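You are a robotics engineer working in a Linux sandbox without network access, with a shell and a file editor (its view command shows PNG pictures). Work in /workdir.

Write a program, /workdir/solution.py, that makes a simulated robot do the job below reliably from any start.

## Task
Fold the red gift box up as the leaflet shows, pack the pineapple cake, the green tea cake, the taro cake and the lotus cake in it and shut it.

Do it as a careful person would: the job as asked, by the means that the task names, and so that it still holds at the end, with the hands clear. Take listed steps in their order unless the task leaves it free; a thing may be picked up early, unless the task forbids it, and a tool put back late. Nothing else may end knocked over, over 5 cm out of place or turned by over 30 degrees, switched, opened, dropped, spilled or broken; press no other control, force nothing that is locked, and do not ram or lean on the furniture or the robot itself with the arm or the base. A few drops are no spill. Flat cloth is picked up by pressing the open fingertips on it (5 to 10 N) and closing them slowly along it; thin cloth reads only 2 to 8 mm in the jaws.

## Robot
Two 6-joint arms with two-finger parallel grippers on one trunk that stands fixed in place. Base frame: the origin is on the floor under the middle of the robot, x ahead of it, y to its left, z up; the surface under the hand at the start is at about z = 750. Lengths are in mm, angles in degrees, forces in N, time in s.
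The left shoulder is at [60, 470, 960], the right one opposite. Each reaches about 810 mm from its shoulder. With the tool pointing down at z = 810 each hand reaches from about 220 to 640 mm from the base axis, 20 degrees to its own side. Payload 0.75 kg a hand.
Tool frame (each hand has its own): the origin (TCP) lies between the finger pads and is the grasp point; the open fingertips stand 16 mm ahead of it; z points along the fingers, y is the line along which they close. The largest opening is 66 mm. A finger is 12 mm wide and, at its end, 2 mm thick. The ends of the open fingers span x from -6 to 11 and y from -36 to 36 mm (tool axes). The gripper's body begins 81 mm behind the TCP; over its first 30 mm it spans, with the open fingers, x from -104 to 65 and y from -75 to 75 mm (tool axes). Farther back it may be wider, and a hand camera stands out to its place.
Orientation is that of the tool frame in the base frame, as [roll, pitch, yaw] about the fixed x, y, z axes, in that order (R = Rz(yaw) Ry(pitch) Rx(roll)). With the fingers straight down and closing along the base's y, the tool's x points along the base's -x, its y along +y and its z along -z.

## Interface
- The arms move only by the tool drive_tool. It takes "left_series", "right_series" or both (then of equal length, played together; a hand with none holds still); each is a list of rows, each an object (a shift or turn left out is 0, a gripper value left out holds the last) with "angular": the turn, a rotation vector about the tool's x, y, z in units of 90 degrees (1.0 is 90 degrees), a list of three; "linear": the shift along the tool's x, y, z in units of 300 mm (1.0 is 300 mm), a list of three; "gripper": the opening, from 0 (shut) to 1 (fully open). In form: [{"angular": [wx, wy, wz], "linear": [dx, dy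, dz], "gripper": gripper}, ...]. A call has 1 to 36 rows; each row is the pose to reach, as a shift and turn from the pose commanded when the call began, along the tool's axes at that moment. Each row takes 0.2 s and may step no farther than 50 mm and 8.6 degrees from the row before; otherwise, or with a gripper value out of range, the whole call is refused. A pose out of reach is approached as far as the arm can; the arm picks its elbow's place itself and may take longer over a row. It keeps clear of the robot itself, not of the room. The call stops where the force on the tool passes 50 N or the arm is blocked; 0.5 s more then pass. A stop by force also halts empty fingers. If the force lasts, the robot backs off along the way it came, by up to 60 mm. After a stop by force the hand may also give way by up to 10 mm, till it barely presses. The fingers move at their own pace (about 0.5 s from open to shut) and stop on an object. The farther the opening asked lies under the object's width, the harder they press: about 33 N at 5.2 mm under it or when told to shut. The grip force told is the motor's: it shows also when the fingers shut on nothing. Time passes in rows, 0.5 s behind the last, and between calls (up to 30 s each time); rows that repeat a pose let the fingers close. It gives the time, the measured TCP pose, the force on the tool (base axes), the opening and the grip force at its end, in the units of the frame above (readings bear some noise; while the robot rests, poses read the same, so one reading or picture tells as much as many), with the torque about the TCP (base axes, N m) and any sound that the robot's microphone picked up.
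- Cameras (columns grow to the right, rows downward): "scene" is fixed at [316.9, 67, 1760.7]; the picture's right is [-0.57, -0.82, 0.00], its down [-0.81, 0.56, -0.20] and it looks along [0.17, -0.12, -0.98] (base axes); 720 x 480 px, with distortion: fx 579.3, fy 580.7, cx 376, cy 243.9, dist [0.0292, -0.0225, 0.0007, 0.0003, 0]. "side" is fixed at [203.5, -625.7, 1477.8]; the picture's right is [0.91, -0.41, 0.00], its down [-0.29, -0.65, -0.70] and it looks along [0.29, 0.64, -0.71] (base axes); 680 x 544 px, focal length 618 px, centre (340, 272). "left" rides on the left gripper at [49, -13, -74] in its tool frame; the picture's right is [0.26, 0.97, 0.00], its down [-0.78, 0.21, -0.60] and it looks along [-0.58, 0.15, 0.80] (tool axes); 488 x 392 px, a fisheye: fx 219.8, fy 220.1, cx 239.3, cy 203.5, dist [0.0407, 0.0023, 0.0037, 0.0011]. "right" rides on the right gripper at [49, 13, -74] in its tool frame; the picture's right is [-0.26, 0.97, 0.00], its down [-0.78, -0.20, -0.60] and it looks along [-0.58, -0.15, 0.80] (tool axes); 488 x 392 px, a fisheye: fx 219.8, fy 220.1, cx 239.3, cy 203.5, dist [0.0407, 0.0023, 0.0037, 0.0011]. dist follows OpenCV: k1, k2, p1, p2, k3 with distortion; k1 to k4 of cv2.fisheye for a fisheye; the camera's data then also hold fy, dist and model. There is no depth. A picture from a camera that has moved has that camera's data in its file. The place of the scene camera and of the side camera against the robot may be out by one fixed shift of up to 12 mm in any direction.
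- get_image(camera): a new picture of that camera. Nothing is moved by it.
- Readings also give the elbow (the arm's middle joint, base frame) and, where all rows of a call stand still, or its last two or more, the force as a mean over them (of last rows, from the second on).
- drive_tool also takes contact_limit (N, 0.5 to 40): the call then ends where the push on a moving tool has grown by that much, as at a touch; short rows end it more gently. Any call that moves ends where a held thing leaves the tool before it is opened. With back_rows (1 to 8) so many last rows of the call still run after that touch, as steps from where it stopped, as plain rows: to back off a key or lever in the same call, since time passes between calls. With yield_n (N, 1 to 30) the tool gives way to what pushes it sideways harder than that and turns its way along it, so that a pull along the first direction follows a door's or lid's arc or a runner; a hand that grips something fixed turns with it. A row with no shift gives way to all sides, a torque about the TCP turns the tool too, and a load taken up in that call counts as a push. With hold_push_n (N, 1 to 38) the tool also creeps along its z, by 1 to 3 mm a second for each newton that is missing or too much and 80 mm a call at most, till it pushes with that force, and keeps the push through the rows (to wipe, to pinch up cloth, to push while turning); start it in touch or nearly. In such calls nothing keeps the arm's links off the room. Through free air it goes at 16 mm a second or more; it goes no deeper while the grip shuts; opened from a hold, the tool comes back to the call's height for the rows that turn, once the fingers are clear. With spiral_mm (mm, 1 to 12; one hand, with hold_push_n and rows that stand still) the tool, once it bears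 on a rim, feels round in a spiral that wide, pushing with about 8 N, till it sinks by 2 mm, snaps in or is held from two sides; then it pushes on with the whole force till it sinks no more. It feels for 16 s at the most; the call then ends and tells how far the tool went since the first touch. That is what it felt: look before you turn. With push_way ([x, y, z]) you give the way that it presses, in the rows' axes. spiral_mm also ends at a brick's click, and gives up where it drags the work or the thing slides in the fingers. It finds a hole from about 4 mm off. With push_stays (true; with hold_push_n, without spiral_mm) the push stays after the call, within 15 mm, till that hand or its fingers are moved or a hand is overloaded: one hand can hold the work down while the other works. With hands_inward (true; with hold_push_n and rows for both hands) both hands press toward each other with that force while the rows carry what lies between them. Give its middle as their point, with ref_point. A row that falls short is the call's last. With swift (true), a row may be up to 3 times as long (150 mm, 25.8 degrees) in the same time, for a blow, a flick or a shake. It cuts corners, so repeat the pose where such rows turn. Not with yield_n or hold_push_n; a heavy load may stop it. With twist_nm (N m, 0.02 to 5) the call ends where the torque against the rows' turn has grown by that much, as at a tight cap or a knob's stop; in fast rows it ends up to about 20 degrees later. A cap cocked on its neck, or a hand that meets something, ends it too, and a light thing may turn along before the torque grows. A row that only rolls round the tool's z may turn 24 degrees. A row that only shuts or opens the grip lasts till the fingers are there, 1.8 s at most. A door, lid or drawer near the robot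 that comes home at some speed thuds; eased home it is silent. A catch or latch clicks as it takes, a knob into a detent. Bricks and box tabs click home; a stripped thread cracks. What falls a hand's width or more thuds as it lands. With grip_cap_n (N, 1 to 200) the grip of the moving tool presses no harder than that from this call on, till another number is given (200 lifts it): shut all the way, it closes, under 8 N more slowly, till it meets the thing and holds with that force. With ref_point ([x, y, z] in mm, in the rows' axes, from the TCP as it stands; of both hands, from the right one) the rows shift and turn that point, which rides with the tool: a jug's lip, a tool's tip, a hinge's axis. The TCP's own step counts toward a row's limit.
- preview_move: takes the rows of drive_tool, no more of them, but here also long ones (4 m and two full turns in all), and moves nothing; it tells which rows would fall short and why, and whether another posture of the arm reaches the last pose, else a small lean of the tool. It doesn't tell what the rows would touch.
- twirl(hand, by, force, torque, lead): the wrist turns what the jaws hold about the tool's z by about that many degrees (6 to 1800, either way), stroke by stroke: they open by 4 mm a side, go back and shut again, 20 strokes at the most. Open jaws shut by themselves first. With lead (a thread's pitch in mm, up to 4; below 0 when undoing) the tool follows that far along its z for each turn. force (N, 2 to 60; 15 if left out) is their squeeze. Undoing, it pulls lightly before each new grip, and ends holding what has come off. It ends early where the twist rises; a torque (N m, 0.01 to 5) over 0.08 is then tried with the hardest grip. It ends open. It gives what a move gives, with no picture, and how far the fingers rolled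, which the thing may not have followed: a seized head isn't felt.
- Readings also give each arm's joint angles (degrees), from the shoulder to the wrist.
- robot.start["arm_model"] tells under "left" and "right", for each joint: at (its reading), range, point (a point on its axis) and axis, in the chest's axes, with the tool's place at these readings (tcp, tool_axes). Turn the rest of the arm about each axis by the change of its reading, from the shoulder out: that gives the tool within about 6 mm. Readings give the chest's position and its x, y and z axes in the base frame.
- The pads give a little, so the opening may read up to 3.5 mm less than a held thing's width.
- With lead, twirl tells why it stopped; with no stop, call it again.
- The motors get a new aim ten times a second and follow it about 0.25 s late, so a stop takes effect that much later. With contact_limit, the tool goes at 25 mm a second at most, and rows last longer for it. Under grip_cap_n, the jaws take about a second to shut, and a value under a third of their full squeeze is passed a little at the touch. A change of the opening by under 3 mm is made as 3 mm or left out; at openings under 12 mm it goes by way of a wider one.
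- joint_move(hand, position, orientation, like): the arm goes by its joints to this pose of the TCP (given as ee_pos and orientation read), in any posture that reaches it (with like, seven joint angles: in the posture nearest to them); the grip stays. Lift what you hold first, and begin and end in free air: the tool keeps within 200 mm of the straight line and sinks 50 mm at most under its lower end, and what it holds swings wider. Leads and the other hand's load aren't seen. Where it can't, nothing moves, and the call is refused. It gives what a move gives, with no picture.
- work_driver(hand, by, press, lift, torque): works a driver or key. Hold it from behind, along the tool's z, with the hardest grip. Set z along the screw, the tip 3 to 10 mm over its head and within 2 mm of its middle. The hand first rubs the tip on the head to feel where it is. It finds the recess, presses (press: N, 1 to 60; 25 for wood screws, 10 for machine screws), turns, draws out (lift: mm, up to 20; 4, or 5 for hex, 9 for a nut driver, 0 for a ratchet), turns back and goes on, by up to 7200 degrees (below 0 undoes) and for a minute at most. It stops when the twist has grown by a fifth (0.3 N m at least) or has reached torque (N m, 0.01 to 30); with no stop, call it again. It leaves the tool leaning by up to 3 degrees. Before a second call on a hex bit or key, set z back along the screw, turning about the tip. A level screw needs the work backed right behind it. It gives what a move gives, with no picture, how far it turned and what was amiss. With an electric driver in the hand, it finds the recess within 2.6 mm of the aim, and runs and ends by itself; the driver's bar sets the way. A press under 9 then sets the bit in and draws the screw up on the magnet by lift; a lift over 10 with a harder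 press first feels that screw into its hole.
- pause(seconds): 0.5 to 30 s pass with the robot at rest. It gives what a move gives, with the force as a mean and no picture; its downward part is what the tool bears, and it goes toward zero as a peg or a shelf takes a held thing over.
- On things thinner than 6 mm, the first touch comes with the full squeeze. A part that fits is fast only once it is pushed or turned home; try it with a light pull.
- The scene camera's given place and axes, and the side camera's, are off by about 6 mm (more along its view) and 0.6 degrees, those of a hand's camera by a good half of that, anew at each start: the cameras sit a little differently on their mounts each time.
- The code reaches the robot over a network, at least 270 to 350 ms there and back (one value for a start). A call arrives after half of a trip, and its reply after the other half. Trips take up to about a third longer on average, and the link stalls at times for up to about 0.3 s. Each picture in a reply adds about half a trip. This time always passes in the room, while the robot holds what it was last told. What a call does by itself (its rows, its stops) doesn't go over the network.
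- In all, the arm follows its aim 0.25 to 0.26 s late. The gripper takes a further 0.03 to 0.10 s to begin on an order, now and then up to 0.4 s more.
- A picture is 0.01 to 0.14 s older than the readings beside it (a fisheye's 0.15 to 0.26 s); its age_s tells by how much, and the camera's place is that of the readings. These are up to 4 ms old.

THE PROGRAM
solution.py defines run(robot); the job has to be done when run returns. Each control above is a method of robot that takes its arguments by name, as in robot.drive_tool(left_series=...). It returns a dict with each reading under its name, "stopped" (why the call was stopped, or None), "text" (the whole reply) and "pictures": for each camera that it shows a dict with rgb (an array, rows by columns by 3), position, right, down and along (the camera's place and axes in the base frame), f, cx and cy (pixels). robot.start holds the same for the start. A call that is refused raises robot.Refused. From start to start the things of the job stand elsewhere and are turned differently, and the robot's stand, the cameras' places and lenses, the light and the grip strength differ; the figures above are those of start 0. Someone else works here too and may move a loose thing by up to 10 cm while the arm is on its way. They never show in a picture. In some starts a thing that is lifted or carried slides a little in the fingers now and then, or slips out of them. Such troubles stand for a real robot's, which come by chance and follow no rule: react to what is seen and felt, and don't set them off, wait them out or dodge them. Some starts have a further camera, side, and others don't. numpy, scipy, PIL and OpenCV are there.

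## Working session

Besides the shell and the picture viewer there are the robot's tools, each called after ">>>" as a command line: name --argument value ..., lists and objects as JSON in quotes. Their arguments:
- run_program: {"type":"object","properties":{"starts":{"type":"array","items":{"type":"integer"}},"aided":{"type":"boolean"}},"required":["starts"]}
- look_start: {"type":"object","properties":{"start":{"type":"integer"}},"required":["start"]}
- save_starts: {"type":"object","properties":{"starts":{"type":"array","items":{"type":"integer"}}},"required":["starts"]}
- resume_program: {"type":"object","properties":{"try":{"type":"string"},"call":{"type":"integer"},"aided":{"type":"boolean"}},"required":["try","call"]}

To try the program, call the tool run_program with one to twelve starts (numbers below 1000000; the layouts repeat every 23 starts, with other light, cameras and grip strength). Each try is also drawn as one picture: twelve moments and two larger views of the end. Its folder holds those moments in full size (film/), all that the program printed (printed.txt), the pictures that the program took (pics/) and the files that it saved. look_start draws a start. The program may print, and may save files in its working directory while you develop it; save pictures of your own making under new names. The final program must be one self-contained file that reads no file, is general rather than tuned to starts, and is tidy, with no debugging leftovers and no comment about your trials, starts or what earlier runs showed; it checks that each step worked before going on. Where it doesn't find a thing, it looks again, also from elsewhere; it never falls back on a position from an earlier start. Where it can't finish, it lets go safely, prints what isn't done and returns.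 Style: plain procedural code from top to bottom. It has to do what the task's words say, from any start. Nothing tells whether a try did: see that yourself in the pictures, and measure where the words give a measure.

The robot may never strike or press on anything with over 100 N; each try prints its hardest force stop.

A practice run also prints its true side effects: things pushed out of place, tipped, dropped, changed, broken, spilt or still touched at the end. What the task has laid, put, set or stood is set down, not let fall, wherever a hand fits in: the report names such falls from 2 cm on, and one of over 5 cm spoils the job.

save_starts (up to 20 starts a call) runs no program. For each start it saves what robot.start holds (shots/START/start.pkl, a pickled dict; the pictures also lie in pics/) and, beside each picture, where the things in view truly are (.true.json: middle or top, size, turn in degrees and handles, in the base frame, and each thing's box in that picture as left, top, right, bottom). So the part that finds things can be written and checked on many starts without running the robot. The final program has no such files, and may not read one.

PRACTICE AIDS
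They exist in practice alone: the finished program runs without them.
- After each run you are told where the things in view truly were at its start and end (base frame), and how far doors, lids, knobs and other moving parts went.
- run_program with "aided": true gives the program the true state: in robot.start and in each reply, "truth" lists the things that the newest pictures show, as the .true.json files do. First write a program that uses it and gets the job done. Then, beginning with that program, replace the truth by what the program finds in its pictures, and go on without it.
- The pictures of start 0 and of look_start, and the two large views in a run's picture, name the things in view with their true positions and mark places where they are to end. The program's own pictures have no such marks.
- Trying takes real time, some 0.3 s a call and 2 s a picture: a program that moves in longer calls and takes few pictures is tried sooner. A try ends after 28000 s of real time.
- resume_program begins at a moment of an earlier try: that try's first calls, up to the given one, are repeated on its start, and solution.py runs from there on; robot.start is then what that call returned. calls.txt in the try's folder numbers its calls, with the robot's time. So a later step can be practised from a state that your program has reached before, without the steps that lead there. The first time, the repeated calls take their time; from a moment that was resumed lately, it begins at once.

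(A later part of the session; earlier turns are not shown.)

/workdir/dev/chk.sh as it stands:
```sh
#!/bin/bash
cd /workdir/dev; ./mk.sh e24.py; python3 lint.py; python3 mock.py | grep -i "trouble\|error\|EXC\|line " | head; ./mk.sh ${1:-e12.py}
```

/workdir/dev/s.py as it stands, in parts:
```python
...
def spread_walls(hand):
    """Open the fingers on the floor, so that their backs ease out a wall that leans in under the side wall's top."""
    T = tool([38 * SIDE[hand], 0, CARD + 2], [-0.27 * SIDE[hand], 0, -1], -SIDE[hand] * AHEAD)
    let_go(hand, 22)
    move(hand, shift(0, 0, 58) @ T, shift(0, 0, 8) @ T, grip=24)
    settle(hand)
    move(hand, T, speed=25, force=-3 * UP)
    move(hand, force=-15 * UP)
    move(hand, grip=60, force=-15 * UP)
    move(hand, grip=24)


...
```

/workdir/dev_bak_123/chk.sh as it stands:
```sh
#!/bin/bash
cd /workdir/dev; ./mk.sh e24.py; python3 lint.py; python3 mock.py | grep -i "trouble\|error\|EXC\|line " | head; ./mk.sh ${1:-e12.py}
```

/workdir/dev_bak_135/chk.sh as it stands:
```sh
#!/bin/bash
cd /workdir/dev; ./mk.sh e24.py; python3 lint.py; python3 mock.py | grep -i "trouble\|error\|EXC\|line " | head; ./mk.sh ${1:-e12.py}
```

```bash
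cd /workdir/dev; cat ../runs/16[56]*/log.txt | grep -v "held thing left\|CHECKP\|^look" | cut -c1-150
```

```text
146_start1022/251
>> 251 work_side left +
= hold_ears ou=86 to=-5 in=13 |404 -3 751 t0 [ 0.2 -1.9  3.3] F [-9.  7. 20.] w 23.5
>> w 8.3
= tip 23 16 ba=92 ou=90 to=68 in=112 |404 -4 751 t0 [-1.4 -1.5 -1.6] F [ 8.  5. 17.] w 19.8
= spread_walls fr=81 ba=92 ou=90 to=60 in=119 |406 1 752 t0 [1.4 2.5 0.1] F [-4.  5.  4.] w 24.4
   ! 298 heard: click, click
#0 look: bear+=90 bear-=82 fear-=79 inner+=101 outer+=90 top+=78 | box 404 -5 751 90 t0
146_start1029/241
>> 241 work_side left +
= hold_ears ou=83 to=8 in=2 |410 -9 746 t0 [2.2 0.4 1.8] F [-3.  3. 16.] w 23.0
>> w 8.5
= tip 23 16 ba=92 ou=90 to=65 in=115 |408 -9 746 t0 [-4.7  2.8 -0.3] F [ 7.  6. 16.] w 18.5
= spread_walls fr=89 ba=88 ou=90 to=60 in=119 |411 -5 747 t0 [ 1.5 -1.3  0.1] F [-3.  2.  2.] w 24.1
= tip 23 16 fr=89 ba=88 ou=90 to=79 in=101 |412 -6 746 t0 [-0.5 -1.7 -2.4] F [ 9.  4. 12.] w 19.3
= tip 13 6 fr=88 ba=88 ou=90 to=78 in=103 |365 47 749 t3 [-3.8  3.9  0.9] F [-4.  1. -3.] w 13.0
   ! 314 heard: click, click
= tip 13 6 fr=88 ba=88 ou=90 to=87 in=93 |365 47 749 t3 [-3.8  4.2  0.7] F [-2.  1. -6.] w 13.0
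= press_fold fr=88 ba=88 ou=90 to=93 in=87 |413 -5 750 t0 [-1.1 -0.6  0.9] F [ 1. -4.  2.] w 65.9
#0 look: bear+=89 bear-=84 fear-=80 inner+=87 outer+=90 top+=92 | box 413 -5 746 89 t0
```

```bash
cd /workdir/dev && sed -i 's/move(hand, grip=60, force=-15 \* UP)/move(hand, grip=63, force=-15 * UP)/' s.py; grep -n "step_back(helper)\|step_back(holder)" s.py; ./chk.sh && echo built
```

```text
337:        step_back(helper)
344:    step_back(helper)
undefined set() unused set()
built
```

>>> run_program --starts '[1030,1031,1032,1033,1034,1035,1036,1037,1038,1039]' --aided true

```text
start 1030: the program ran to its end; ended at 643 s after 301 calls; force stops 0; side effects: none; picture: runs/167_start1030/film.png
truly, at the start (base frame, mm): red gift box middle [437.0, -1.0, 752.0], turned 57.0 degrees; pineapple cake middle [522.0, 307.0, 761.0], turned 39.0 degrees; red gift box inside top [434.0, 1.0, 753.0], turned 57.0 degrees; green tea cake middle [449.0, 216.0, 761.0], turned -158.0 degrees; taro cake middle [458.0, -402.0, 761.0], turned -172.0 degrees; lotus cake middle [275.0, -227.0, 761.0], turned 37.0 degrees; red gift box right lid wing middle [354.0, 167.0, 752.0], turned to 0.0 degrees (shut 90.0, open 0.0); red gift box lid middle [303.0, 86.0, 752.0], turned to -0.0 degrees (shut 90.0, open 0.0); red gift box tuck flap middle [240.0, 127.0, 752.0], turned to -0.0 degrees (shut 90.0, open 0.0); red gift box back wall middle [369.0, 43.0, 752.0], turned to -0.0 degrees (shut 90.0, open 0.0); red gift box right back ear middle [429.0, 133.0, 752.0], turned to 0.0 degrees (shut 90.0, open 0.0); red gift box left lid wing middle [250.0, 5.0, 752.0], turned to 0.0 degrees (shut 90.0, open 0.0); red gift box left inner wall middle [343.0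, -147.0, 752.0], turned to 0.0 degrees (shut 90.0, open 0.0); red gift box left wall top middle [358.0, -122.0, 752.0], turned to 0.0 degrees (shut 90.0, open 0.0); red gift box right outer wall middle [499.0, 96.0, 752.0], turned to -0.0 degrees (shut 90.0, open 0.0); red gift box left back ear middle [312.0, -49.0, 752.0], turned to 0.0 degrees (shut 90.0, open 0.0)
truly, at the end (base frame, mm): red gift box middle [266.0, -102.0, 752.0], turned -1.0 degrees; pineapple cake middle [522.0, 307.0, 761.0], turned 39.0 degrees; red gift box inside top [266.0, -98.0, 753.0], turned -1.0 degrees; green tea cake middle [341.0, 331.0, 761.0], turned -158.0 degrees; taro cake middle [458.0, -402.0, 761.0], turned -172.0 degrees; lotus cake middle [339.0, -337.0, 761.0], turned 37.0 degrees; red gift box right front ear middle [374.0, -183.0, 752.0], turned to 0.0 degrees (shut 90.0, open 0.0); red gift box front wall middle [265.0, -182.0, 752.0], turned to 0.0 degrees (shut 90.0, open 0.0); red gift box right wall top middle [411.0, -105.0, 752.0], turned to -0.0 degrees (shut 90.0, open 0.0); red gift box right inner wall middle [441.0, -105.0, 752.0], turned to 0.0 degrees (shut 90.0, open 0.0); red gift box right outer wall middle [381.0, -104.0, 752.0], turned to -0.0 degrees (shut 90.0, open 0.0); red gift box tuck flap middle [270.0, 132.0, 752.0], turned to 0.0 degrees (shut 90.0, open 0.0)
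truly, parts that move: red gift box right lid wing turns from 90 (shut) to 0 (open) degrees: 0 at the start, 0 to 0 on the way, 0 at the end; red gift box lid turns from 90 (shut) to 0 (open) degrees: -0 at the start, -0 to -0 on the way, 0 at the end; red gift box tuck flap turns from 90 (shut) to 0 (open) degrees: -0 at the start, -0 to -0 on the way, 0 at the end; red gift box back wall turns from 90 (shut) to 0 (open) degrees: -0 at the start, -0 to -0 on the way, -0 at the end; red gift box right back ear turns from 90 (shut) to 0 (open) degrees: 0 at the start, 0 to 0 on the way, 0 at the end; red gift box left lid wing turns from 90 (shut) to 0 (open) degrees: 0 at the start, 0 to 0 on the way, 0 at the end; red gift box left inner wall turns from 90 (shut) to 0 (open) degrees: 0 at the start, 0 to 0.1 on the way, 0.1 at the end; red gift box left wall top turns from 90 (shut) to 0 (open) degrees: 0 at the start, -0.1 to 0 on the way, -0.1 at the end

start 1031: the program ran to its end; ended at 1420 s after 694 calls; force stops 0; side effects: none; picture: runs/167_start1031/film.png
truly, at the start (base frame, mm): red gift box middle [295.0, -14.0, 749.0], turned -82.0 degrees; pineapple cake middle [372.0, 193.0, 759.0], turned 99.0 degrees; red gift box inside top [299.0, -13.0, 751.0], turned -82.0 degrees; green tea cake middle [584.0, 120.0, 759.0], turned -127.0 degrees; taro cake middle [403.0, -350.0, 759.0], turned 157.0 degrees; lotus cake middle [423.0, -209.0, 759.0], turned -5.0 degrees; red gift box right inner wall middle [320.0, -186.0, 749.0], turned to 0.0 degrees (shut 90.0, open 0.0); red gift box right wall top middle [316.0, -157.0, 749.0], turned to 0.0 degrees (shut 90.0, open 0.0); red gift box right back ear middle [389.0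, -110.0, 749.0], turned to 0.0 degrees (shut 90.0, open 0.0); red gift box right outer wall middle [312.0, -128.0, 749.0], turned to -0.0 degrees (shut 90.0, open 0.0); red gift box right lid wing middle [468.0, -86.0, 749.0], turned to 0.0 degrees (shut 90.0, open 0.0); red gift box right front ear middle [232.0, -133.0, 749.0], turned to -0.0 degrees (shut 90.0, open 0.0); red gift box back wall middle [375.0, -2.0, 749.0], turned to -0.0 degrees (shut 90.0, open 0.0); red gift box left outer wall middle [278.0, 100.0, 749.0], turned to -0.0 degrees (shut 90.0, open 0.0); red gift box left wall top middle [274.0, 130.0, 749.0], turned to 0.0 degrees (shut 90.0, open 0.0); red gift box left inner wall middle [270.0, 159.0, 749.0], turned to 0.0 degrees (shut 90.0, open 0.0)
truly, at the end (base frame, mm): red gift box left wall top middle [424.0, -62.0, 802.0], turned to 92.7 degrees (shut 90.0, open 0.0); red gift box right wall top middle [424.0, 109.0, 802.0], turned to 92.7 degrees (shut 90.0, open 0.0); red gift box left outer wall middle [424.0, -65.0, 776.0], turned to 89.5 degrees (shut 90.0, open 0.0); red gift box left lid wing middle [423.0, -54.0, 781.0], turned to 88.8 degrees (shut 90.0, open 0.0); red gift box left inner wall middle [424.0, -58.0, 776.0], turned to 86.5 degrees (shut 90.0, open 0.0); red gift box right outer wall middle [424.0, 112.0, 776.0], turned to 89.5 degrees (shut 90.0, open 0.0); red gift box right lid wing middle [423.0, 101.0, 781.0], turned to 88.8 degrees (shut 90.0, open 0.0); red gift box right inner wall middle [424.0, 105.0, 776.0], turned to 86.5 degrees (shut 90.0, open 0.0); red gift box lid middle [423.0, 23.0, 800.0], turned to 91.4 degrees (shut 90.0, open 0.0); red gift box back wall middle [370.0, 23.0, 776.0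], turned to 91.1 degrees (shut 90.0, open 0.0); red gift box front wall middle [478.0, 23.0, 775.0], turned to 89.3 degrees (shut 90.0, open 0.0); leaflet middle [758.0, -21.0, 880.0], turned -104.0 degrees
truly, parts that move: red gift box right inner wall turns from 90 (shut) to 0 (open) degrees: 0 at the start, 0 to 134.7 on the way, 86.5 at the end; red gift box right wall top turns from 90 (shut) to 0 (open) degrees: 0 at the start, -3.1 to 95 on the way, 92.7 at the end; red gift box right back ear turns from 90 (shut) to 0 (open) degrees: 0 at the start, -63 to 165.6 on the way, 89.5 at the end; red gift box right outer wall turns from 90 (shut) to 0 (open) degrees: -0 at the start, -0.1 to 90.7 on the way, 89.5 at the end; red gift box right lid wing turns from 90 (shut) to 0 (open) degrees: 0 at the start, 0 to 94.9 on the way, 88.8 at the end; red gift box right front ear turns from 90 (shut) to 0 (open) degrees: -0 at the start, -50.6 to 153.2 on the way, 89.5 at the end; red gift box back wall turns from 90 (shut) to 0 (open) degrees: -0 at the start, -1.4 to 158.1 on the way, 91.1 at the end; red gift box left outer wall turns from 90 (shut) to 0 (open) degrees: -0 at the start, -0 to 90.6 on the way, 89.5 at the end

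start 1032: the program ran to its end; ended at 1762 s after 855 calls; force stops 0; side effects: none; picture: runs/167_start1032/film.png
truly, at the start (base frame, mm): red gift box middle [533.0, -2.0, 757.0], turned 87.0 degrees; pineapple cake middle [608.0, 274.0, 767.0], turned -134.0 degrees; red gift box inside top [529.0, -1.0, 759.0], turned 87.0 degrees; green tea cake middle [451.0, 363.0, 767.0], turned 13.0 degrees; taro cake middle [399.0, -216.0, 767.0], turned -5.0 degrees; lotus cake middle [672.0, -222.0, 767.0], turned -154.0 degrees; red gift box right lid wing middle [377.0, 102.0, 757.0], turned to 0.0 degrees (shut 90.0, open 0.0); red gift box right back ear middle [459.0, 110.0, 757.0], turned to 0.0 degrees (shut 90.0, open 0.0); red gift box left lid wing middle [368.0, -90.0, 757.0], turned to 0.0 degrees (shut 90.0, open 0.0); red gift box right inner wall middle [541.0, 172.0, 757.0], turned to 0.0 degrees (shut 90.0, open 0.0); red gift box right wall top middle [540.0, 143.0, 757.0], turned to 0.0 degrees (shut 90.0, open 0.0); red gift box lid middle [374.0, 6.0, 757.0], turned to -0.0 degrees (shut 90.0, open 0.0); red gift box right outer wall middle [538.0, 113.0, 757.0], turned to -0.0 degrees (shut 90.0, open 0.0); red gift box tuck flap middle [299.0, 9.0, 757.0], turned to -0.0 degrees (shut 90.0, open 0.0); red gift box back wall middle [452.0, 2.0, 757.0], turned to -0.0 degrees (shut 90.0, open 0.0); red gift box left back ear middle [449.0, -106.0, 757.0], turned to 0.0 degrees (shut 90.0, open 0.0)
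truly, at the end (base frame, mm): red gift box middle [398.0, 8.0, 757.0], turned 90.0 degrees; pineapple cake middle [608.0, 274.0, 767.0], turned -134.0 degrees; red gift box inside top [394.0, 8.0, 759.0], turned 90.0 degrees; green tea cake middle [451.0, 363.0, 767.0], turned 13.0 degrees; taro cake middle [357.0, -400.0, 767.0], turned 2.0 degrees; lotus cake middle [672.0, -222.0, 767.0], turned -154.0 degrees; red gift box left inner wall middle [398.0, -166.0, 759.0], turned to 0.1 degrees (shut 90.0, open 0.0); red gift box right lid wing middle [301.0, 105.0, 844.0], turned to 0.3 degrees (shut 90.0, open 0.0); red gift box right wall top middle [399.0, 94.0, 811.0], turned to 80.8 degrees (shut 90.0, open 0.0); red gift box left lid wing middle [300.0, -87.0, 843.0], turned to -1.4 degrees (shut 90.0, open 0.0); red gift box left wall top middle [398.0, -136.0, 758.0], turned to 0.3 degrees (shut 90.0, open 0.0); red gift box right outer wall middle [399.0, 97.0, 784.0], turned to 89.6 degrees (shut 90.0, open 0.0); red gift box right front ear middle [430.0, 93.0, 783.0], turned to 89.5 degrees (shut 90.0, open 0.0); red gift box right inner wall middle [399.0, 90.0, 786.0], turned to 99.6 degrees (shut 90.0, open 0.0); red gift box left back ear middle [353.0, -98.0, 783.0], turned to 25.3 degrees (shut 90.0, open 0.0); red gift box right back ear middle [367.0, 94.0, 784.0], turned to 89.5 degrees (shut 90.0, open 0.0)
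truly, parts that move: red gift box right lid wing turns from 90 (shut) to 0 (open) degrees: 0 at the start, -0.3 to 1.2 on the way, 0.3 at the end; red gift box right back ear turns from 90 (shut) to 0 (open) degrees: 0 at the start, -56.7 to 164.7 on the way, 89.5 at the end; red gift box left lid wing turns from 90 (shut) to 0 (open) degrees: 0 at the start, -1.5 to 1.2 on the way, -1.4 at the end; red gift box right inner wall turns from 90 (shut) to 0 (open) degrees: 0 at the start, 0 to 119.2 on the way, 99.6 at the end; red gift box right wall top turns from 90 (shut) to 0 (open) degrees: 0 at the start, 0 to 94.8 on the way, 80.8 at the end; red gift box lid turns from 90 (shut) to 0 (open) degrees: -0 at the start, -92.9 to 35.4 on the way, -49.3 at the end; red gift box right outer wall turns from 90 (shut) to 0 (open) degrees: -0 at the start, -0 to 90.5 on the way, 89.6 at the end; red gift box tuck flap turns from 90 (shut) to 0 (open) degrees: -0 at the start, -1.1 to 0.6 on the way, -0.8 at the end

start 1033: the program ran to its end; ended at 1212 s after 591 calls; force stops 0; side effects: none; picture: runs/167_start1033/film.png
truly, at the start (base frame, mm): red gift box middle [356.0, 37.0, 748.0], turned -89.0 degrees; pineapple cake middle [311.0, 292.0, 757.0], turned -75.0 degrees; red gift box inside top [360.0, 37.0, 749.0], turned -89.0 degrees; green tea cake middle [508.0, 268.0, 757.0], turned 103.0 degrees; taro cake middle [426.0, -216.0, 757.0], turned -149.0 degrees; lotus cake middle [440.0, -311.0, 757.0], turned -125.0 degrees; red gift box right wall top middle [359.0, -108.0, 748.0], turned to 0.0 degrees (shut 90.0, open 0.0); red gift box right outer wall middle [359.0, -78.0, 748.0], turned to -0.0 degrees (shut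 90.0, open 0.0); red gift box right inner wall middle [360.0, -137.0, 748.0], turned to 0.0 degrees (shut 90.0, open 0.0); red gift box right front ear middle [280.0, -73.0, 748.0], turned to -0.0 degrees (shut 90.0, open 0.0); red gift box left wall top middle [353.0, 182.0, 748.0], turned to 0.0 degrees (shut 90.0, open 0.0); red gift box right back ear middle [438.0, -70.0, 748.0], turned to 0.0 degrees (shut 90.0, open 0.0); red gift box left outer wall middle [354.0, 152.0, 748.0], turned to -0.0 degrees (shut 90.0, open 0.0); red gift box left inner wall middle [352.0, 211.0, 748.0], turned to 0.0 degrees (shut 90.0, open 0.0); red gift box left back ear middle [433.0, 147.0, 748.0], turned to 0.0 degrees (shut 90.0, open 0.0); red gift box left front ear middle [275.0, 144.0, 748.0], turned to -0.0 degrees (shut 90.0, open 0.0)
truly, at the end (base frame, mm): red gift box right wall top middle [419.0, 115.0, 801.0], turned to 93.2 degrees (shut 90.0, open 0.0); red gift box left wall top middle [419.0, -55.0, 801.0], turned to 93.4 degrees (shut 90.0, open 0.0); red gift box right outer wall middle [419.0, 118.0, 775.0], turned to 89.5 degrees (shut 90.0, open 0.0); red gift box right lid wing middle [419.0, 107.0, 779.0], turned to 88.8 degrees (shut 90.0, open 0.0); red gift box right inner wall middle [419.0, 111.0, 774.0], turned to 86.0 degrees (shut 90.0, open 0.0); red gift box left outer wall middle [419.0, -59.0, 775.0], turned to 89.5 degrees (shut 90.0, open 0.0); red gift box left lid wing middle [419.0, -48.0, 779.0], turned to 88.8 degrees (shut 90.0, open 0.0); red gift box left inner wall middle [419.0, -52.0, 774.0], turned to 85.8 degrees (shut 90.0, open 0.0); red gift box lid middle [419.0, 30.0, 798.0], turned to 91.4 degrees (shut 90.0,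 open 0.0); red gift box back wall middle [366.0, 30.0, 774.0], turned to 91.1 degrees (shut 90.0, open 0.0); red gift box tuck flap middle [471.0, 30.0, 773.0], turned to 88.1 degrees (shut 90.0, open 0.0); red gift box front wall middle [474.0, 30.0, 774.0], turned to 89.3 degrees (shut 90.0, open 0.0); leaflet middle [779.0, -6.0, 879.0], turned -109.0 degrees
truly, parts that move: red gift box right wall top turns from 90 (shut) to 0 (open) degrees: 0 at the start, -2.9 to 95 on the way, 93.2 at the end; red gift box right outer wall turns from 90 (shut) to 0 (open) degrees: -0 at the start, -0.1 to 90.6 on the way, 89.5 at the end; red gift box right inner wall turns from 90 (shut) to 0 (open) degrees: 0 at the start, 0 to 123.1 on the way, 86 at the end; red gift box right front ear turns from 90 (shut) to 0 (open) degrees: -0 at the start, -68.5 to 155.8 on the way, 89.5 at the end; red gift box left wall top turns from 90 (shut) to 0 (open) degrees: 0 at the start, -2.7 to 95 on the way, 93.4 at the end; red gift box right back ear turns from 90 (shut) to 0 (open) degrees: 0 at the start, -73.5 to 163.8 on the way, 89.5 at the end; red gift box left outer wall turns from 90 (shut) to 0 (open) degrees: -0 at the start, -0 to 90.5 on the way, 89.5 at the end; red gift box left inner wall turns from 90 (shut) to 0 (open) degrees: 0 at the start, -0.5 to 116.9 on the way, 85.8 at the end

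start 1034: the program ran to its end; ended at 1288 s after 596 calls; force stops 0; side effects: none; picture: runs/167_start1034/film.png
truly, at the start (base frame, mm): red gift box middle [432.0, 128.0, 745.0], turned -70.0 degrees; pineapple cake middle [367.0, 468.0, 755.0], turned -24.0 degrees; red gift box inside top [436.0, 129.0, 747.0], turned -70.0 degrees; green tea cake middle [472.0, 367.0, 755.0], turned 139.0 degrees; taro cake middle [489.0, -266.0, 755.0], turned -170.0 degrees; lotus cake middle [620.0, -178.0, 755.0], turned -137.0 degrees; red gift box right front ear middle [395.0, -1.0, 745.0], turned to -0.0 degrees (shut 90.0, open 0.0); red gift box right wall top middle [481.0, -8.0, 745.0], turned to 0.0 degrees (shut 90.0, open 0.0); red gift box right inner wall middle [491.0, -36.0, 745.0], turned to 0.0 degrees (shut 90.0, open 0.0); red gift box right outer wall middle [471.0, 20.0, 745.0], turned to -0.0 degrees (shut 90.0, open 0.0); red gift box front wall middle [357.0, 101.0, 745.0], turned to 0.0 degrees (shut 90.0, open 0.0); red gift box left front ear middle [321.0, 203.0, 745.0], turned to -0.0 degrees (shut 90.0, open 0.0); red gift box left wall top middle [382.0, 264.0, 745.0], turned to 0.0 degrees (shut 90.0, open 0.0); red gift box left outer wall middle [393.0, 236.0, 745.0], turned to -0.0 degrees (shut 90.0, open 0.0); red gift box left inner wall middle [372.0, 292.0, 745.0], turned to 0.0 degrees (shut 90.0, open 0.0); red gift box right back ear middle [543.0, 53.0, 745.0], turned to 0.0 degrees (shut 90.0, open 0.0)
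truly, at the end (base frame, mm): red gift box right wall top middle [423.0, 114.0, 798.0], turned to 93.2 degrees (shut 90.0, open 0.0); red gift box left wall top middle [428.0, -56.0, 798.0], turned to 93.1 degrees (shut 90.0, open 0.0); red gift box right outer wall middle [423.0, 118.0, 772.0], turned to 89.5 degrees (shut 90.0, open 0.0); red gift box right lid wing middle [423.0, 107.0, 777.0], turned to 88.8 degrees (shut 90.0, open 0.0); red gift box right inner wall middle [423.0, 111.0, 772.0], turned to 86.0 degrees (shut 90.0, open 0.0); red gift box left outer wall middle [428.0, -59.0, 772.0], turned to 89.5 degrees (shut 90.0, open 0.0); red gift box left lid wing middle [427.0, -48.0, 777.0], turned to 88.8 degrees (shut 90.0, open 0.0); red gift box left inner wall middle [428.0, -52.0, 772.0], turned to 86.1 degrees (shut 90.0, open 0.0); red gift box lid middle [425.0, 29.0, 796.0], turned to 91.5 degrees (shut 90.0, open 0.0); red gift box back wall middle [372.0, 28.0, 772.0], turned to 91.0 degrees (shut 90.0, open 0.0); red gift box tuck flap middle [477.0, 31.0, 771.0], turned to 88.0 degrees (shut 90.0, open 0.0); red gift box front wall middle [480.0, 31.0, 772.0], turned to 89.5 degrees (shut 90.0, open 0.0); leaflet middle [802.0, 57.0, 877.0], turned -91.0 degrees
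truly, parts that move: red gift box right front ear turns from 90 (shut) to 0 (open) degrees: -0 at the start, -38.7 to 156.2 on the way, 89.5 at the end; red gift box right wall top turns from 90 (shut) to 0 (open) degrees: 0 at the start, -0.5 to 98.4 on the way, 93.2 at the end; red gift box right inner wall turns from 90 (shut) to 0 (open) degrees: 0 at the start, -0.2 to 106.4 on the way, 86 at the end; red gift box right outer wall turns from 90 (shut) to 0 (open) degrees: -0 at the start, -0 to 90.5 on the way, 89.5 at the end; red gift box front wall turns from 90 (shut) to 0 (open) degrees: 0 at the start, 0 to 150.9 on the way, 89.5 at the end; red gift box left front ear turns from 90 (shut) to 0 (open) degrees: -0 at the start, -38.7 to 152.1 on the way, 89.5 at the end; red gift box left wall top turns from 90 (shut) to 0 (open) degrees: 0 at the start, -2.7 to 95.1 on the way, 93.1 at the end; red gift box left outer wall turns from 90 (shut) to 0 (open) degrees: -0 at the start, -0 to 90.6 on the way, 89.5 at the end

start 1035: the program ran to its end; ended at 1213 s after 570 calls; force stops 0; side effects: none; picture: runs/167_start1035/film.png
truly, at the start (base frame, mm): red gift box middle [452.0, -95.0, 751.0], turned 48.0 degrees; pineapple cake middle [509.0, 319.0, 761.0], turned 73.0 degrees; red gift box inside top [449.0, -92.0, 753.0], turned 48.0 degrees; green tea cake middle [607.0, 136.0, 761.0], turned 119.0 degrees; taro cake middle [537.0, -279.0, 761.0], turned -132.0 degrees; lotus cake middle [505.0, -383.0, 761.0], turned -37.0 degrees; red gift box lid middle [333.0, 12.0, 751.0], turned to -0.0 degrees (shut 90.0, open 0.0); red gift box right lid wing middle [397.0, 84.0, 751.0], turned to 0.0 degrees (shut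 90.0, open 0.0); red gift box tuck flap middle [277.0, 62.0, 751.0], turned to -0.0 degrees (shut 90.0, open 0.0); red gift box back wall middle [392.0, -41.0, 751.0], turned to -0.0 degrees (shut 90.0, open 0.0); red gift box right back ear middle [466.0, 39.0, 751.0], turned to 0.0 degrees (shut 90.0, open 0.0); red gift box left lid wing middle [268.0, -59.0, 751.0], turned to 0.0 degrees (shut 90.0, open 0.0); red gift box left back ear middle [321.0, -123.0, 751.0], turned to 0.0 degrees (shut 90.0, open 0.0); red gift box right outer wall middle [529.0, -9.0, 751.0], turned to -0.0 degrees (shut 90.0, open 0.0); red gift box right wall top middle [549.0, 13.0, 751.0], turned to 0.0 degrees (shut 90.0, open 0.0); red gift box right inner wall middle [568.0, 35.0, 751.0], turned to 0.0 degrees (shut 90.0, open 0.0)
truly, at the end (base frame, mm): red gift box left wall top middle [422.0, -59.0, 804.0], turned to 93.0 degrees (shut 90.0, open 0.0); red gift box right wall top middle [421.0, 111.0, 804.0], turned to 93.7 degrees (shut 90.0, open 0.0); red gift box left outer wall middle [422.0, -63.0, 778.0], turned to 89.5 degrees (shut 90.0, open 0.0); red gift box left lid wing middle [422.0, -52.0, 783.0], turned to 88.8 degrees (shut 90.0, open 0.0); red gift box left inner wall middle [422.0, -56.0, 778.0], turned to 86.2 degrees (shut 90.0, open 0.0); red gift box right outer wall middle [421.0, 114.0, 778.0], turned to 89.5 degrees (shut 90.0, open 0.0); red gift box right lid wing middle [420.0, 103.0, 783.0], turned to 88.8 degrees (shut 90.0, open 0.0); red gift box right inner wall middle [421.0, 107.0, 778.0], turned to 85.5 degrees (shut 90.0, open 0.0); red gift box lid middle [421.0, 26.0, 802.0], turned to 91.5 degrees (shut 90.0, open 0.0); red gift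 box back wall middle [368.0, 25.0, 778.0], turned to 91.1 degrees (shut 90.0, open 0.0); red gift box front wall middle [476.0, 26.0, 778.0], turned to 89.3 degrees (shut 90.0, open 0.0); leaflet middle [811.0, -46.0, 882.0], turned -100.0 degrees
truly, parts that move: red gift box lid turns from 90 (shut) to 0 (open) degrees: -0 at the start, -88.6 to 91.5 on the way, 91.5 at the end; red gift box right lid wing turns from 90 (shut) to 0 (open) degrees: 0 at the start, 0 to 93.5 on the way, 88.8 at the end; red gift box tuck flap turns from 90 (shut) to 0 (open) degrees: -0 at the start, -1.2 to 102.1 on the way, 88 at the end; red gift box back wall turns from 90 (shut) to 0 (open) degrees: -0 at the start, -0 to 149.5 on the way, 91.1 at the end; red gift box right back ear turns from 90 (shut) to 0 (open) degrees: 0 at the start, -35.4 to 163.9 on the way, 89.5 at the end; red gift box left lid wing turns from 90 (shut) to 0 (open) degrees: 0 at the start, 0 to 91.4 on the way, 88.8 at the end; red gift box left back ear turns from 90 (shut) to 0 (open) degrees: 0 at the start, -20 to 161.6 on the way, 89.5 at the end; red gift box right outer wall turns from 90 (shut) to 0 (open) degrees: -0 at the start, -0 to 90.5 on the way, 89.5 at the end

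start 1036: the program ran to its end; ended at 1249 s after 573 calls; force stops 0; side effects: none; picture: runs/167_start1036/film.png
truly, at the start (base frame, mm): red gift box middle [420.0, 152.0, 755.0], turned -68.0 degrees; pineapple cake middle [378.0, 407.0, 765.0], turned 60.0 degrees; red gift box inside top [423.0, 154.0, 757.0], turned -68.0 degrees; green tea cake middle [504.0, 407.0, 765.0], turned 59.0 degrees; taro cake middle [389.0, -126.0, 765.0], turned 23.0 degrees; lotus cake middle [570.0, -81.0, 765.0], turned 90.0 degrees; red gift box right front ear middle [386.0, 22.0, 755.0], turned to -0.0 degrees (shut 90.0, open 0.0); red gift box right wall top middle [473.0, 17.0, 755.0], turned to 0.0 degrees (shut 90.0, open 0.0); red gift box right inner wall middle [484.0, -10.0, 755.0], turned to 0.0 degrees (shut 90.0, open 0.0); red gift box right outer wall middle [462.0, 45.0, 755.0], turned to -0.0 degrees (shut 90.0, open 0.0); red gift box front wall middle [345.0, 123.0, 755.0], turned to 0.0 degrees (shut 90.0, open 0.0); red gift box left inner wall middle [356.0, 314.0, 755.0], turned to 0.0 degrees (shut 90.0, open 0.0); red gift box right back ear middle [533.0, 80.0, 755.0], turned to 0.0 degrees (shut 90.0, open 0.0); red gift box left wall top middle [367.0, 287.0, 755.0], turned to 0.0 degrees (shut 90.0, open 0.0); red gift box left outer wall middle [378.0, 259.0, 755.0], turned to -0.0 degrees (shut 90.0, open 0.0); red gift box left back ear middle [454.0, 282.0, 755.0], turned to 0.0 degrees (shut 90.0, open 0.0)
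truly, at the end (base frame, mm): red gift box left wall top middle [419.0, -61.0, 808.0], turned to 92.9 degrees (shut 90.0, open 0.0); red gift box right wall top middle [424.0, 109.0, 808.0], turned to 93.1 degrees (shut 90.0, open 0.0); red gift box left outer wall middle [418.0, -64.0, 782.0], turned to 89.5 degrees (shut 90.0, open 0.0); red gift box left lid wing middle [418.0, -53.0, 787.0], turned to 88.8 degrees (shut 90.0, open 0.0); red gift box right outer wall middle [424.0, 113.0, 782.0], turned to 89.5 degrees (shut 90.0, open 0.0); red gift box left inner wall middle [419.0, -57.0, 782.0], turned to 86.3 degrees (shut 90.0, open 0.0); red gift box right lid wing middle [423.0, 102.0, 787.0], turned to 88.8 degrees (shut 90.0, open 0.0); red gift box right inner wall middle [424.0, 106.0, 782.0], turned to 86.1 degrees (shut 90.0, open 0.0); red gift box lid middle [421.0, 24.0, 806.0], turned to 91.5 degrees (shut 90.0, open 0.0); red gift box back wall middle [368.0, 26.0, 782.0], turned to 91.1 degrees (shut 90.0, open 0.0); red gift box front wall middle [476.0, 22.0, 782.0], turned to 89.3 degrees (shut 90.0, open 0.0)
truly, parts that move: red gift box right front ear turns from 90 (shut) to 0 (open) degrees: -0 at the start, -64.9 to 155.9 on the way, 89.5 at the end; red gift box right wall top turns from 90 (shut) to 0 (open) degrees: 0 at the start, -3.6 to 94.9 on the way, 93.1 at the end; red gift box right inner wall turns from 90 (shut) to 0 (open) degrees: 0 at the start, 0 to 121.6 on the way, 86.1 at the end; red gift box right outer wall turns from 90 (shut) to 0 (open) degrees: -0 at the start, -0 to 90.5 on the way, 89.5 at the end; red gift box front wall turns from 90 (shut) to 0 (open) degrees: 0 at the start, 0 to 157.5 on the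 way, 89.3 at the end; red gift box left inner wall turns from 90 (shut) to 0 (open) degrees: 0 at the start, -0.1 to 118.6 on the way, 86.3 at the end; red gift box right back ear turns from 90 (shut) to 0 (open) degrees: 0 at the start, -73.4 to 164.8 on the way, 89.5 at the end; red gift box left wall top turns from 90 (shut) to 0 (open) degrees: 0 at the start, -2.4 to 94.7 on the way, 92.9 at the end

start 1037: the program ran to its end; ended at 1174 s after 543 calls; force stops 0; side effects: none; picture: runs/167_start1037/film.png
truly, at the start (base frame, mm): red gift box middle [396.0, 18.0, 743.0], turned -35.0 degrees; pineapple cake middle [324.0, 535.0, 752.0], turned -56.0 degrees; red gift box inside top [398.0, 21.0, 744.0], turned -35.0 degrees; green tea cake middle [367.0, 406.0, 752.0], turned -96.0 degrees; taro cake middle [414.0, -206.0, 752.0], turned 29.0 degrees; lotus cake middle [595.0, -188.0, 752.0], turned 42.0 degrees; red gift box left lid wing middle [411.0, 205.0, 743.0], turned to 0.0 degrees (shut 90.0, open 0.0); red gift box left back ear middle [353.0, 145.0, 743.0], turned to 0.0 degrees (shut 90.0, open 0.0); red gift box left front ear middle [262.0, 16.0, 743.0], turned to -0.0 degrees (shut 90.0, open 0.0); red gift box front wall middle [349.0, -47.0, 743.0], turned to 0.0 degrees (shut 90.0, open 0.0); red gift box left wall top middle [278.0, 102.0, 743.0], turned to 0.0 degrees (shut 90.0, open 0.0); red gift box left outer wall middle [302.0, 85.0, 743.0], turned to -0.0 degrees (shut 90.0, open 0.0); red gift box left inner wall middle [254.0, 119.0, 743.0], turned to 0.0 degrees (shut 90.0, open 0.0); red gift box lid middle [488.0, 148.0, 743.0], turned to -0.0 degrees (shut 90.0, open 0.0); red gift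 box back wall middle [443.0, 84.0, 743.0], turned to -0.0 degrees (shut 90.0, open 0.0); red gift box tuck flap middle [532.0, 209.0, 743.0], turned to -0.0 degrees (shut 90.0, open 0.0)
truly, at the end (base frame, mm): red gift box right wall top middle [417.0, 109.0, 795.0], turned to 92.9 degrees (shut 90.0, open 0.0); red gift box left wall top middle [415.0, -61.0, 795.0], turned to 93.6 degrees (shut 90.0, open 0.0); red gift box right outer wall middle [417.0, 112.0, 769.0], turned to 89.5 degrees (shut 90.0, open 0.0); red gift box right lid wing middle [417.0, 101.0, 774.0], turned to 88.8 degrees (shut 90.0, open 0.0); red gift box right inner wall middle [417.0, 105.0, 769.0], turned to 86.3 degrees (shut 90.0, open 0.0); red gift box left outer wall middle [415.0, -65.0, 769.0], turned to 89.5 degrees (shut 90.0, open 0.0); red gift box left lid wing middle [415.0, -54.0, 774.0], turned to 88.8 degrees (shut 90.0, open 0.0); red gift box left inner wall middle [415.0, -58.0, 769.0], turned to 85.6 degrees (shut 90.0, open 0.0); red gift box lid middle [416.0, 24.0, 793.0], turned to 91.4 degrees (shut 90.0, open 0.0); red gift box back wall middle [363.0, 24.0, 769.0], turned to 91.2 degrees (shut 90.0, open 0.0); red gift box front wall middle [471.0, 23.0, 769.0], turned to 89.2 degrees (shut 90.0, open 0.0); leaflet middle [741.0, 151.0, 874.0], turned -80.0 degrees
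truly, parts that move: red gift box left lid wing turns from 90 (shut) to 0 (open) degrees: 0 at the start, -1.5 to 94.4 on the way, 88.8 at the end; red gift box left back ear turns from 90 (shut) to 0 (open) degrees: 0 at the start, -34.9 to 162.8 on the way, 89.5 at the end; red gift box left front ear turns from 90 (shut) to 0 (open) degrees: -0 at the start, -45.6 to 154.5 on the way, 89.5 at the end; red gift box front wall turns from 90 (shut) to 0 (open) degrees: 0 at the start, 0 to 152.2 on the way, 89.2 at the end; red gift box left wall top turns from 90 (shut) to 0 (open) degrees: 0 at the start, 0 to 98 on the way, 93.6 at the end; red gift box left outer wall turns from 90 (shut) to 0 (open) degrees: -0 at the start, -0 to 90.5 on the way, 89.5 at the end; red gift box left inner wall turns from 90 (shut) to 0 (open) degrees: 0 at the start, -0.1 to 112.5 on the way, 85.6 at the end; red gift box lid turns from 90 (shut) to 0 (open) degrees: -0 at the start, -99 to 91.4 on the way, 91.4 at the end

start 1038: the program ran to its end; ended at 1418 s after 680 calls; force stops 0; side effects: none; picture: runs/167_start1038/film.png
truly, at the start (base frame, mm): red gift box middle [425.0, 109.0, 748.0], turned 113.0 degrees; pineapple cake middle [457.0, 338.0, 758.0], turned 148.0 degrees; red gift box inside top [421.0, 108.0, 750.0], turned 113.0 degrees; green tea cake middle [337.0, 352.0, 758.0], turned -103.0 degrees; taro cake middle [291.0, -191.0, 758.0], turned 65.0 degrees; lotus cake middle [413.0, -248.0, 758.0], turned -122.0 degrees; red gift box right inner wall middle [356.0, 269.0, 748.0], turned to 0.0 degrees (shut 90.0, open 0.0); red gift box right wall top middle [367.0, 242.0, 748.0], turned to 0.0 degrees (shut 90.0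, open 0.0); red gift box right outer wall middle [379.0, 215.0, 748.0], turned to -0.0 degrees (shut 90.0, open 0.0); red gift box right back ear middle [309.0, 178.0, 748.0], turned to 0.0 degrees (shut 90.0, open 0.0); red gift box left lid wing middle [315.0, -42.0, 748.0], turned to 0.0 degrees (shut 90.0, open 0.0); red gift box right front ear middle [455.0, 240.0, 748.0], turned to -0.0 degrees (shut 90.0, open 0.0); red gift box right lid wing middle [239.0, 134.0, 748.0], turned to 0.0 degrees (shut 90.0, open 0.0); red gift box tuck flap middle [209.0, 17.0, 748.0], turned to -0.0 degrees (shut 90.0, open 0.0); red gift box lid middle [278.0, 46.0, 748.0], turned to -0.0 degrees (shut 90.0, open 0.0); red gift box left back ear middle [395.0, -22.0, 748.0], turned to 0.0 degrees (shut 90.0, open 0.0)
truly, at the end (base frame, mm): red gift box right wall top middle [407.0, 118.0, 801.0], turned to 92.6 degrees (shut 90.0, open 0.0); red gift box left wall top middle [423.0, -51.0, 801.0], turned to 92.6 degrees (shut 90.0, open 0.0); red gift box right outer wall middle [407.0, 122.0, 775.0], turned to 89.5 degrees (shut 90.0, open 0.0); red gift box right lid wing middle [408.0, 110.0, 780.0], turned to 88.8 degrees (shut 90.0, open 0.0); red gift box left outer wall middle [423.0, -55.0, 775.0], turned to 89.5 degrees (shut 90.0, open 0.0); red gift box right inner wall middle [408.0, 114.0, 775.0], turned to 86.6 degrees (shut 90.0, open 0.0); red gift box left lid wing middle [422.0, -44.0, 780.0], turned to 88.8 degrees (shut 90.0, open 0.0); red gift box left inner wall middle [423.0, -48.0, 775.0], turned to 86.6 degrees (shut 90.0, open 0.0); red gift box lid middle [415.0, 33.0, 799.0], turned to 91.5 degrees (shut 90.0, open 0.0); red gift box back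 wall middle [362.0, 28.0, 775.0], turned to 91.1 degrees (shut 90.0, open 0.0); red gift box front wall middle [469.0, 38.0, 774.0], turned to 89.3 degrees (shut 90.0, open 0.0); leaflet middle [738.0, -4.0, 879.0], turned -86.0 degrees
truly, parts that move: red gift box right inner wall turns from 90 (shut) to 0 (open) degrees: 0 at the start, -0.5 to 131.6 on the way, 86.6 at the end; red gift box right wall top turns from 90 (shut) to 0 (open) degrees: 0 at the start, -3.6 to 94.7 on the way, 92.6 at the end; red gift box right outer wall turns from 90 (shut) to 0 (open) degrees: -0 at the start, -0 to 90.7 on the way, 89.5 at the end; red gift box right back ear turns from 90 (shut) to 0 (open) degrees: 0 at the start, -35 to 162 on the way, 89.5 at the end; red gift box left lid wing turns from 90 (shut) to 0 (open) degrees: 0 at the start, 0 to 101.3 on the way, 88.8 at the end; red gift box right front ear turns from 90 (shut) to 0 (open) degrees: -0 at the start, -49.6 to 155.4 on the way, 89.4 at the end; red gift box right lid wing turns from 90 (shut) to 0 (open) degrees: 0 at the start, -2.3 to 98.2 on the way, 88.8 at the end; red gift box tuck flap turns from 90 (shut) to 0 (open) degrees: -0 at the start, -0.1 to 103.1 on the way, 88 at the end

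start 1039: the program ran to its end; ended at 1160 s after 559 calls; force stops 0; side effects: none; picture: runs/167_start1039/film.png
truly, at the start (base frame, mm): red gift box middle [414.0, -7.0, 755.0], turned 16.0 degrees; pineapple cake middle [604.0, 150.0, 764.0], turned 23.0 degrees; red gift box inside top [413.0, -3.0, 756.0], turned 16.0 degrees; green tea cake middle [350.0, 337.0, 764.0], turned -51.0 degrees; taro cake middle [561.0, -367.0, 764.0], turned -66.0 degrees; lotus cake middle [405.0, -479.0, 764.0], turned 7.0 degrees; red gift box back wall middle [391.0, 70.0, 755.0], turned to -0.0 degrees (shut 90.0, open 0.0); red gift box left back ear middle [287.0, 39.0, 755.0], turned to 0.0 degrees (shut 90.0, open 0.0); red gift box lid middle [369.0, 146.0, 755.0], turned to -0.0 degrees (shut 90.0, open 0.0); red gift box left lid wing middle [276.0, 120.0, 755.0], turned to 0.0 degrees (shut 90.0, open 0.0); red gift box left outer wall middle [303.0, -39.0, 755.0], turned to -0.0 degrees (shut 90.0, open 0.0); red gift box left wall top middle [275.0, -48.0, 755.0], turned to 0.0 degrees (shut 90.0, open 0.0); red gift box tuck flap middle [348.0, 218.0, 755.0], turned to -0.0 degrees (shut 90.0, open 0.0); red gift box right lid wing middle [461.0, 174.0, 755.0], turned to 0.0 degrees (shut 90.0, open 0.0); red gift box right back ear middle [496.0, 99.0, 755.0], turned to 0.0 degrees (shut 90.0, open 0.0); red gift box left front ear middle [332.0, -113.0, 755.0], turned to -0.0 degrees (shut 90.0, open 0.0)
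truly, at the end (base frame, mm): red gift box right wall top middle [421.0, 110.0, 808.0], turned to 93.5 degrees (shut 90.0, open 0.0); red gift box left wall top middle [423.0, -61.0, 808.0], turned to 93.6 degrees (shut 90.0, open 0.0); red gift box right outer wall middle [421.0, 113.0, 781.0], turned to 89.5 degrees (shut 90.0, open 0.0); red gift box right lid wing middle [421.0, 102.0, 786.0], turned to 88.8 degrees (shut 90.0, open 0.0); red gift box right inner wall middle [421.0, 106.0, 781.0], turned to 85.7 degrees (shut 90.0, open 0.0); red gift box left outer wall middle [423.0, -64.0, 781.0], turned to 89.5 degrees (shut 90.0, open 0.0); red gift box left lid wing middle [423.0, -53.0, 786.0], turned to 88.8 degrees (shut 90.0, open 0.0); red gift box left inner wall middle [423.0, -57.0, 781.0], turned to 85.6 degrees (shut 90.0, open 0.0); red gift box lid middle [422.0, 24.0, 805.0], turned to 91.4 degrees (shut 90.0, open 0.0); red gift box back wall middle [369.0, 24.0, 781.0], turned to 91.1 degrees (shut 90.0, open 0.0); red gift box front wall middle [476.0, 25.0, 781.0], turned to 89.3 degrees (shut 90.0, open 0.0); leaflet middle [749.0, -11.0, 886.0], turned -95.0 degrees
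truly, parts that move: red gift box back wall turns from 90 (shut) to 0 (open) degrees: -0 at the start, -0 to 159.5 on the way, 91.1 at the end; red gift box left back ear turns from 90 (shut) to 0 (open) degrees: 0 at the start, -33.2 to 158 on the way, 89.5 at the end; red gift box lid turns from 90 (shut) to 0 (open) degrees: -0 at the start, -98.4 to 91.5 on the way, 91.4 at the end; red gift box left lid wing turns from 90 (shut) to 0 (open) degrees: 0 at the start, 0 to 91.9 on the way, 88.8 at the end; red gift box left outer wall turns from 90 (shut) to 0 (open) degrees: -0 at the start, -0 to 90.5 on the way, 89.5 at the end; red gift box left wall top turns from 90 (shut) to 0 (open) degrees: 0 at the start, -0.2 to 97.6 on the way, 93.6 at the end; red gift box tuck flap turns from 90 (shut) to 0 (open) degrees: -0 at the start, -0 to 111.4 on the way, 88.1 at the end; red gift box right lid wing turns from 90 (shut) to 0 (open) degrees: 0 at the start, 0 to 96.9 on the way, 88.8 at the end
```

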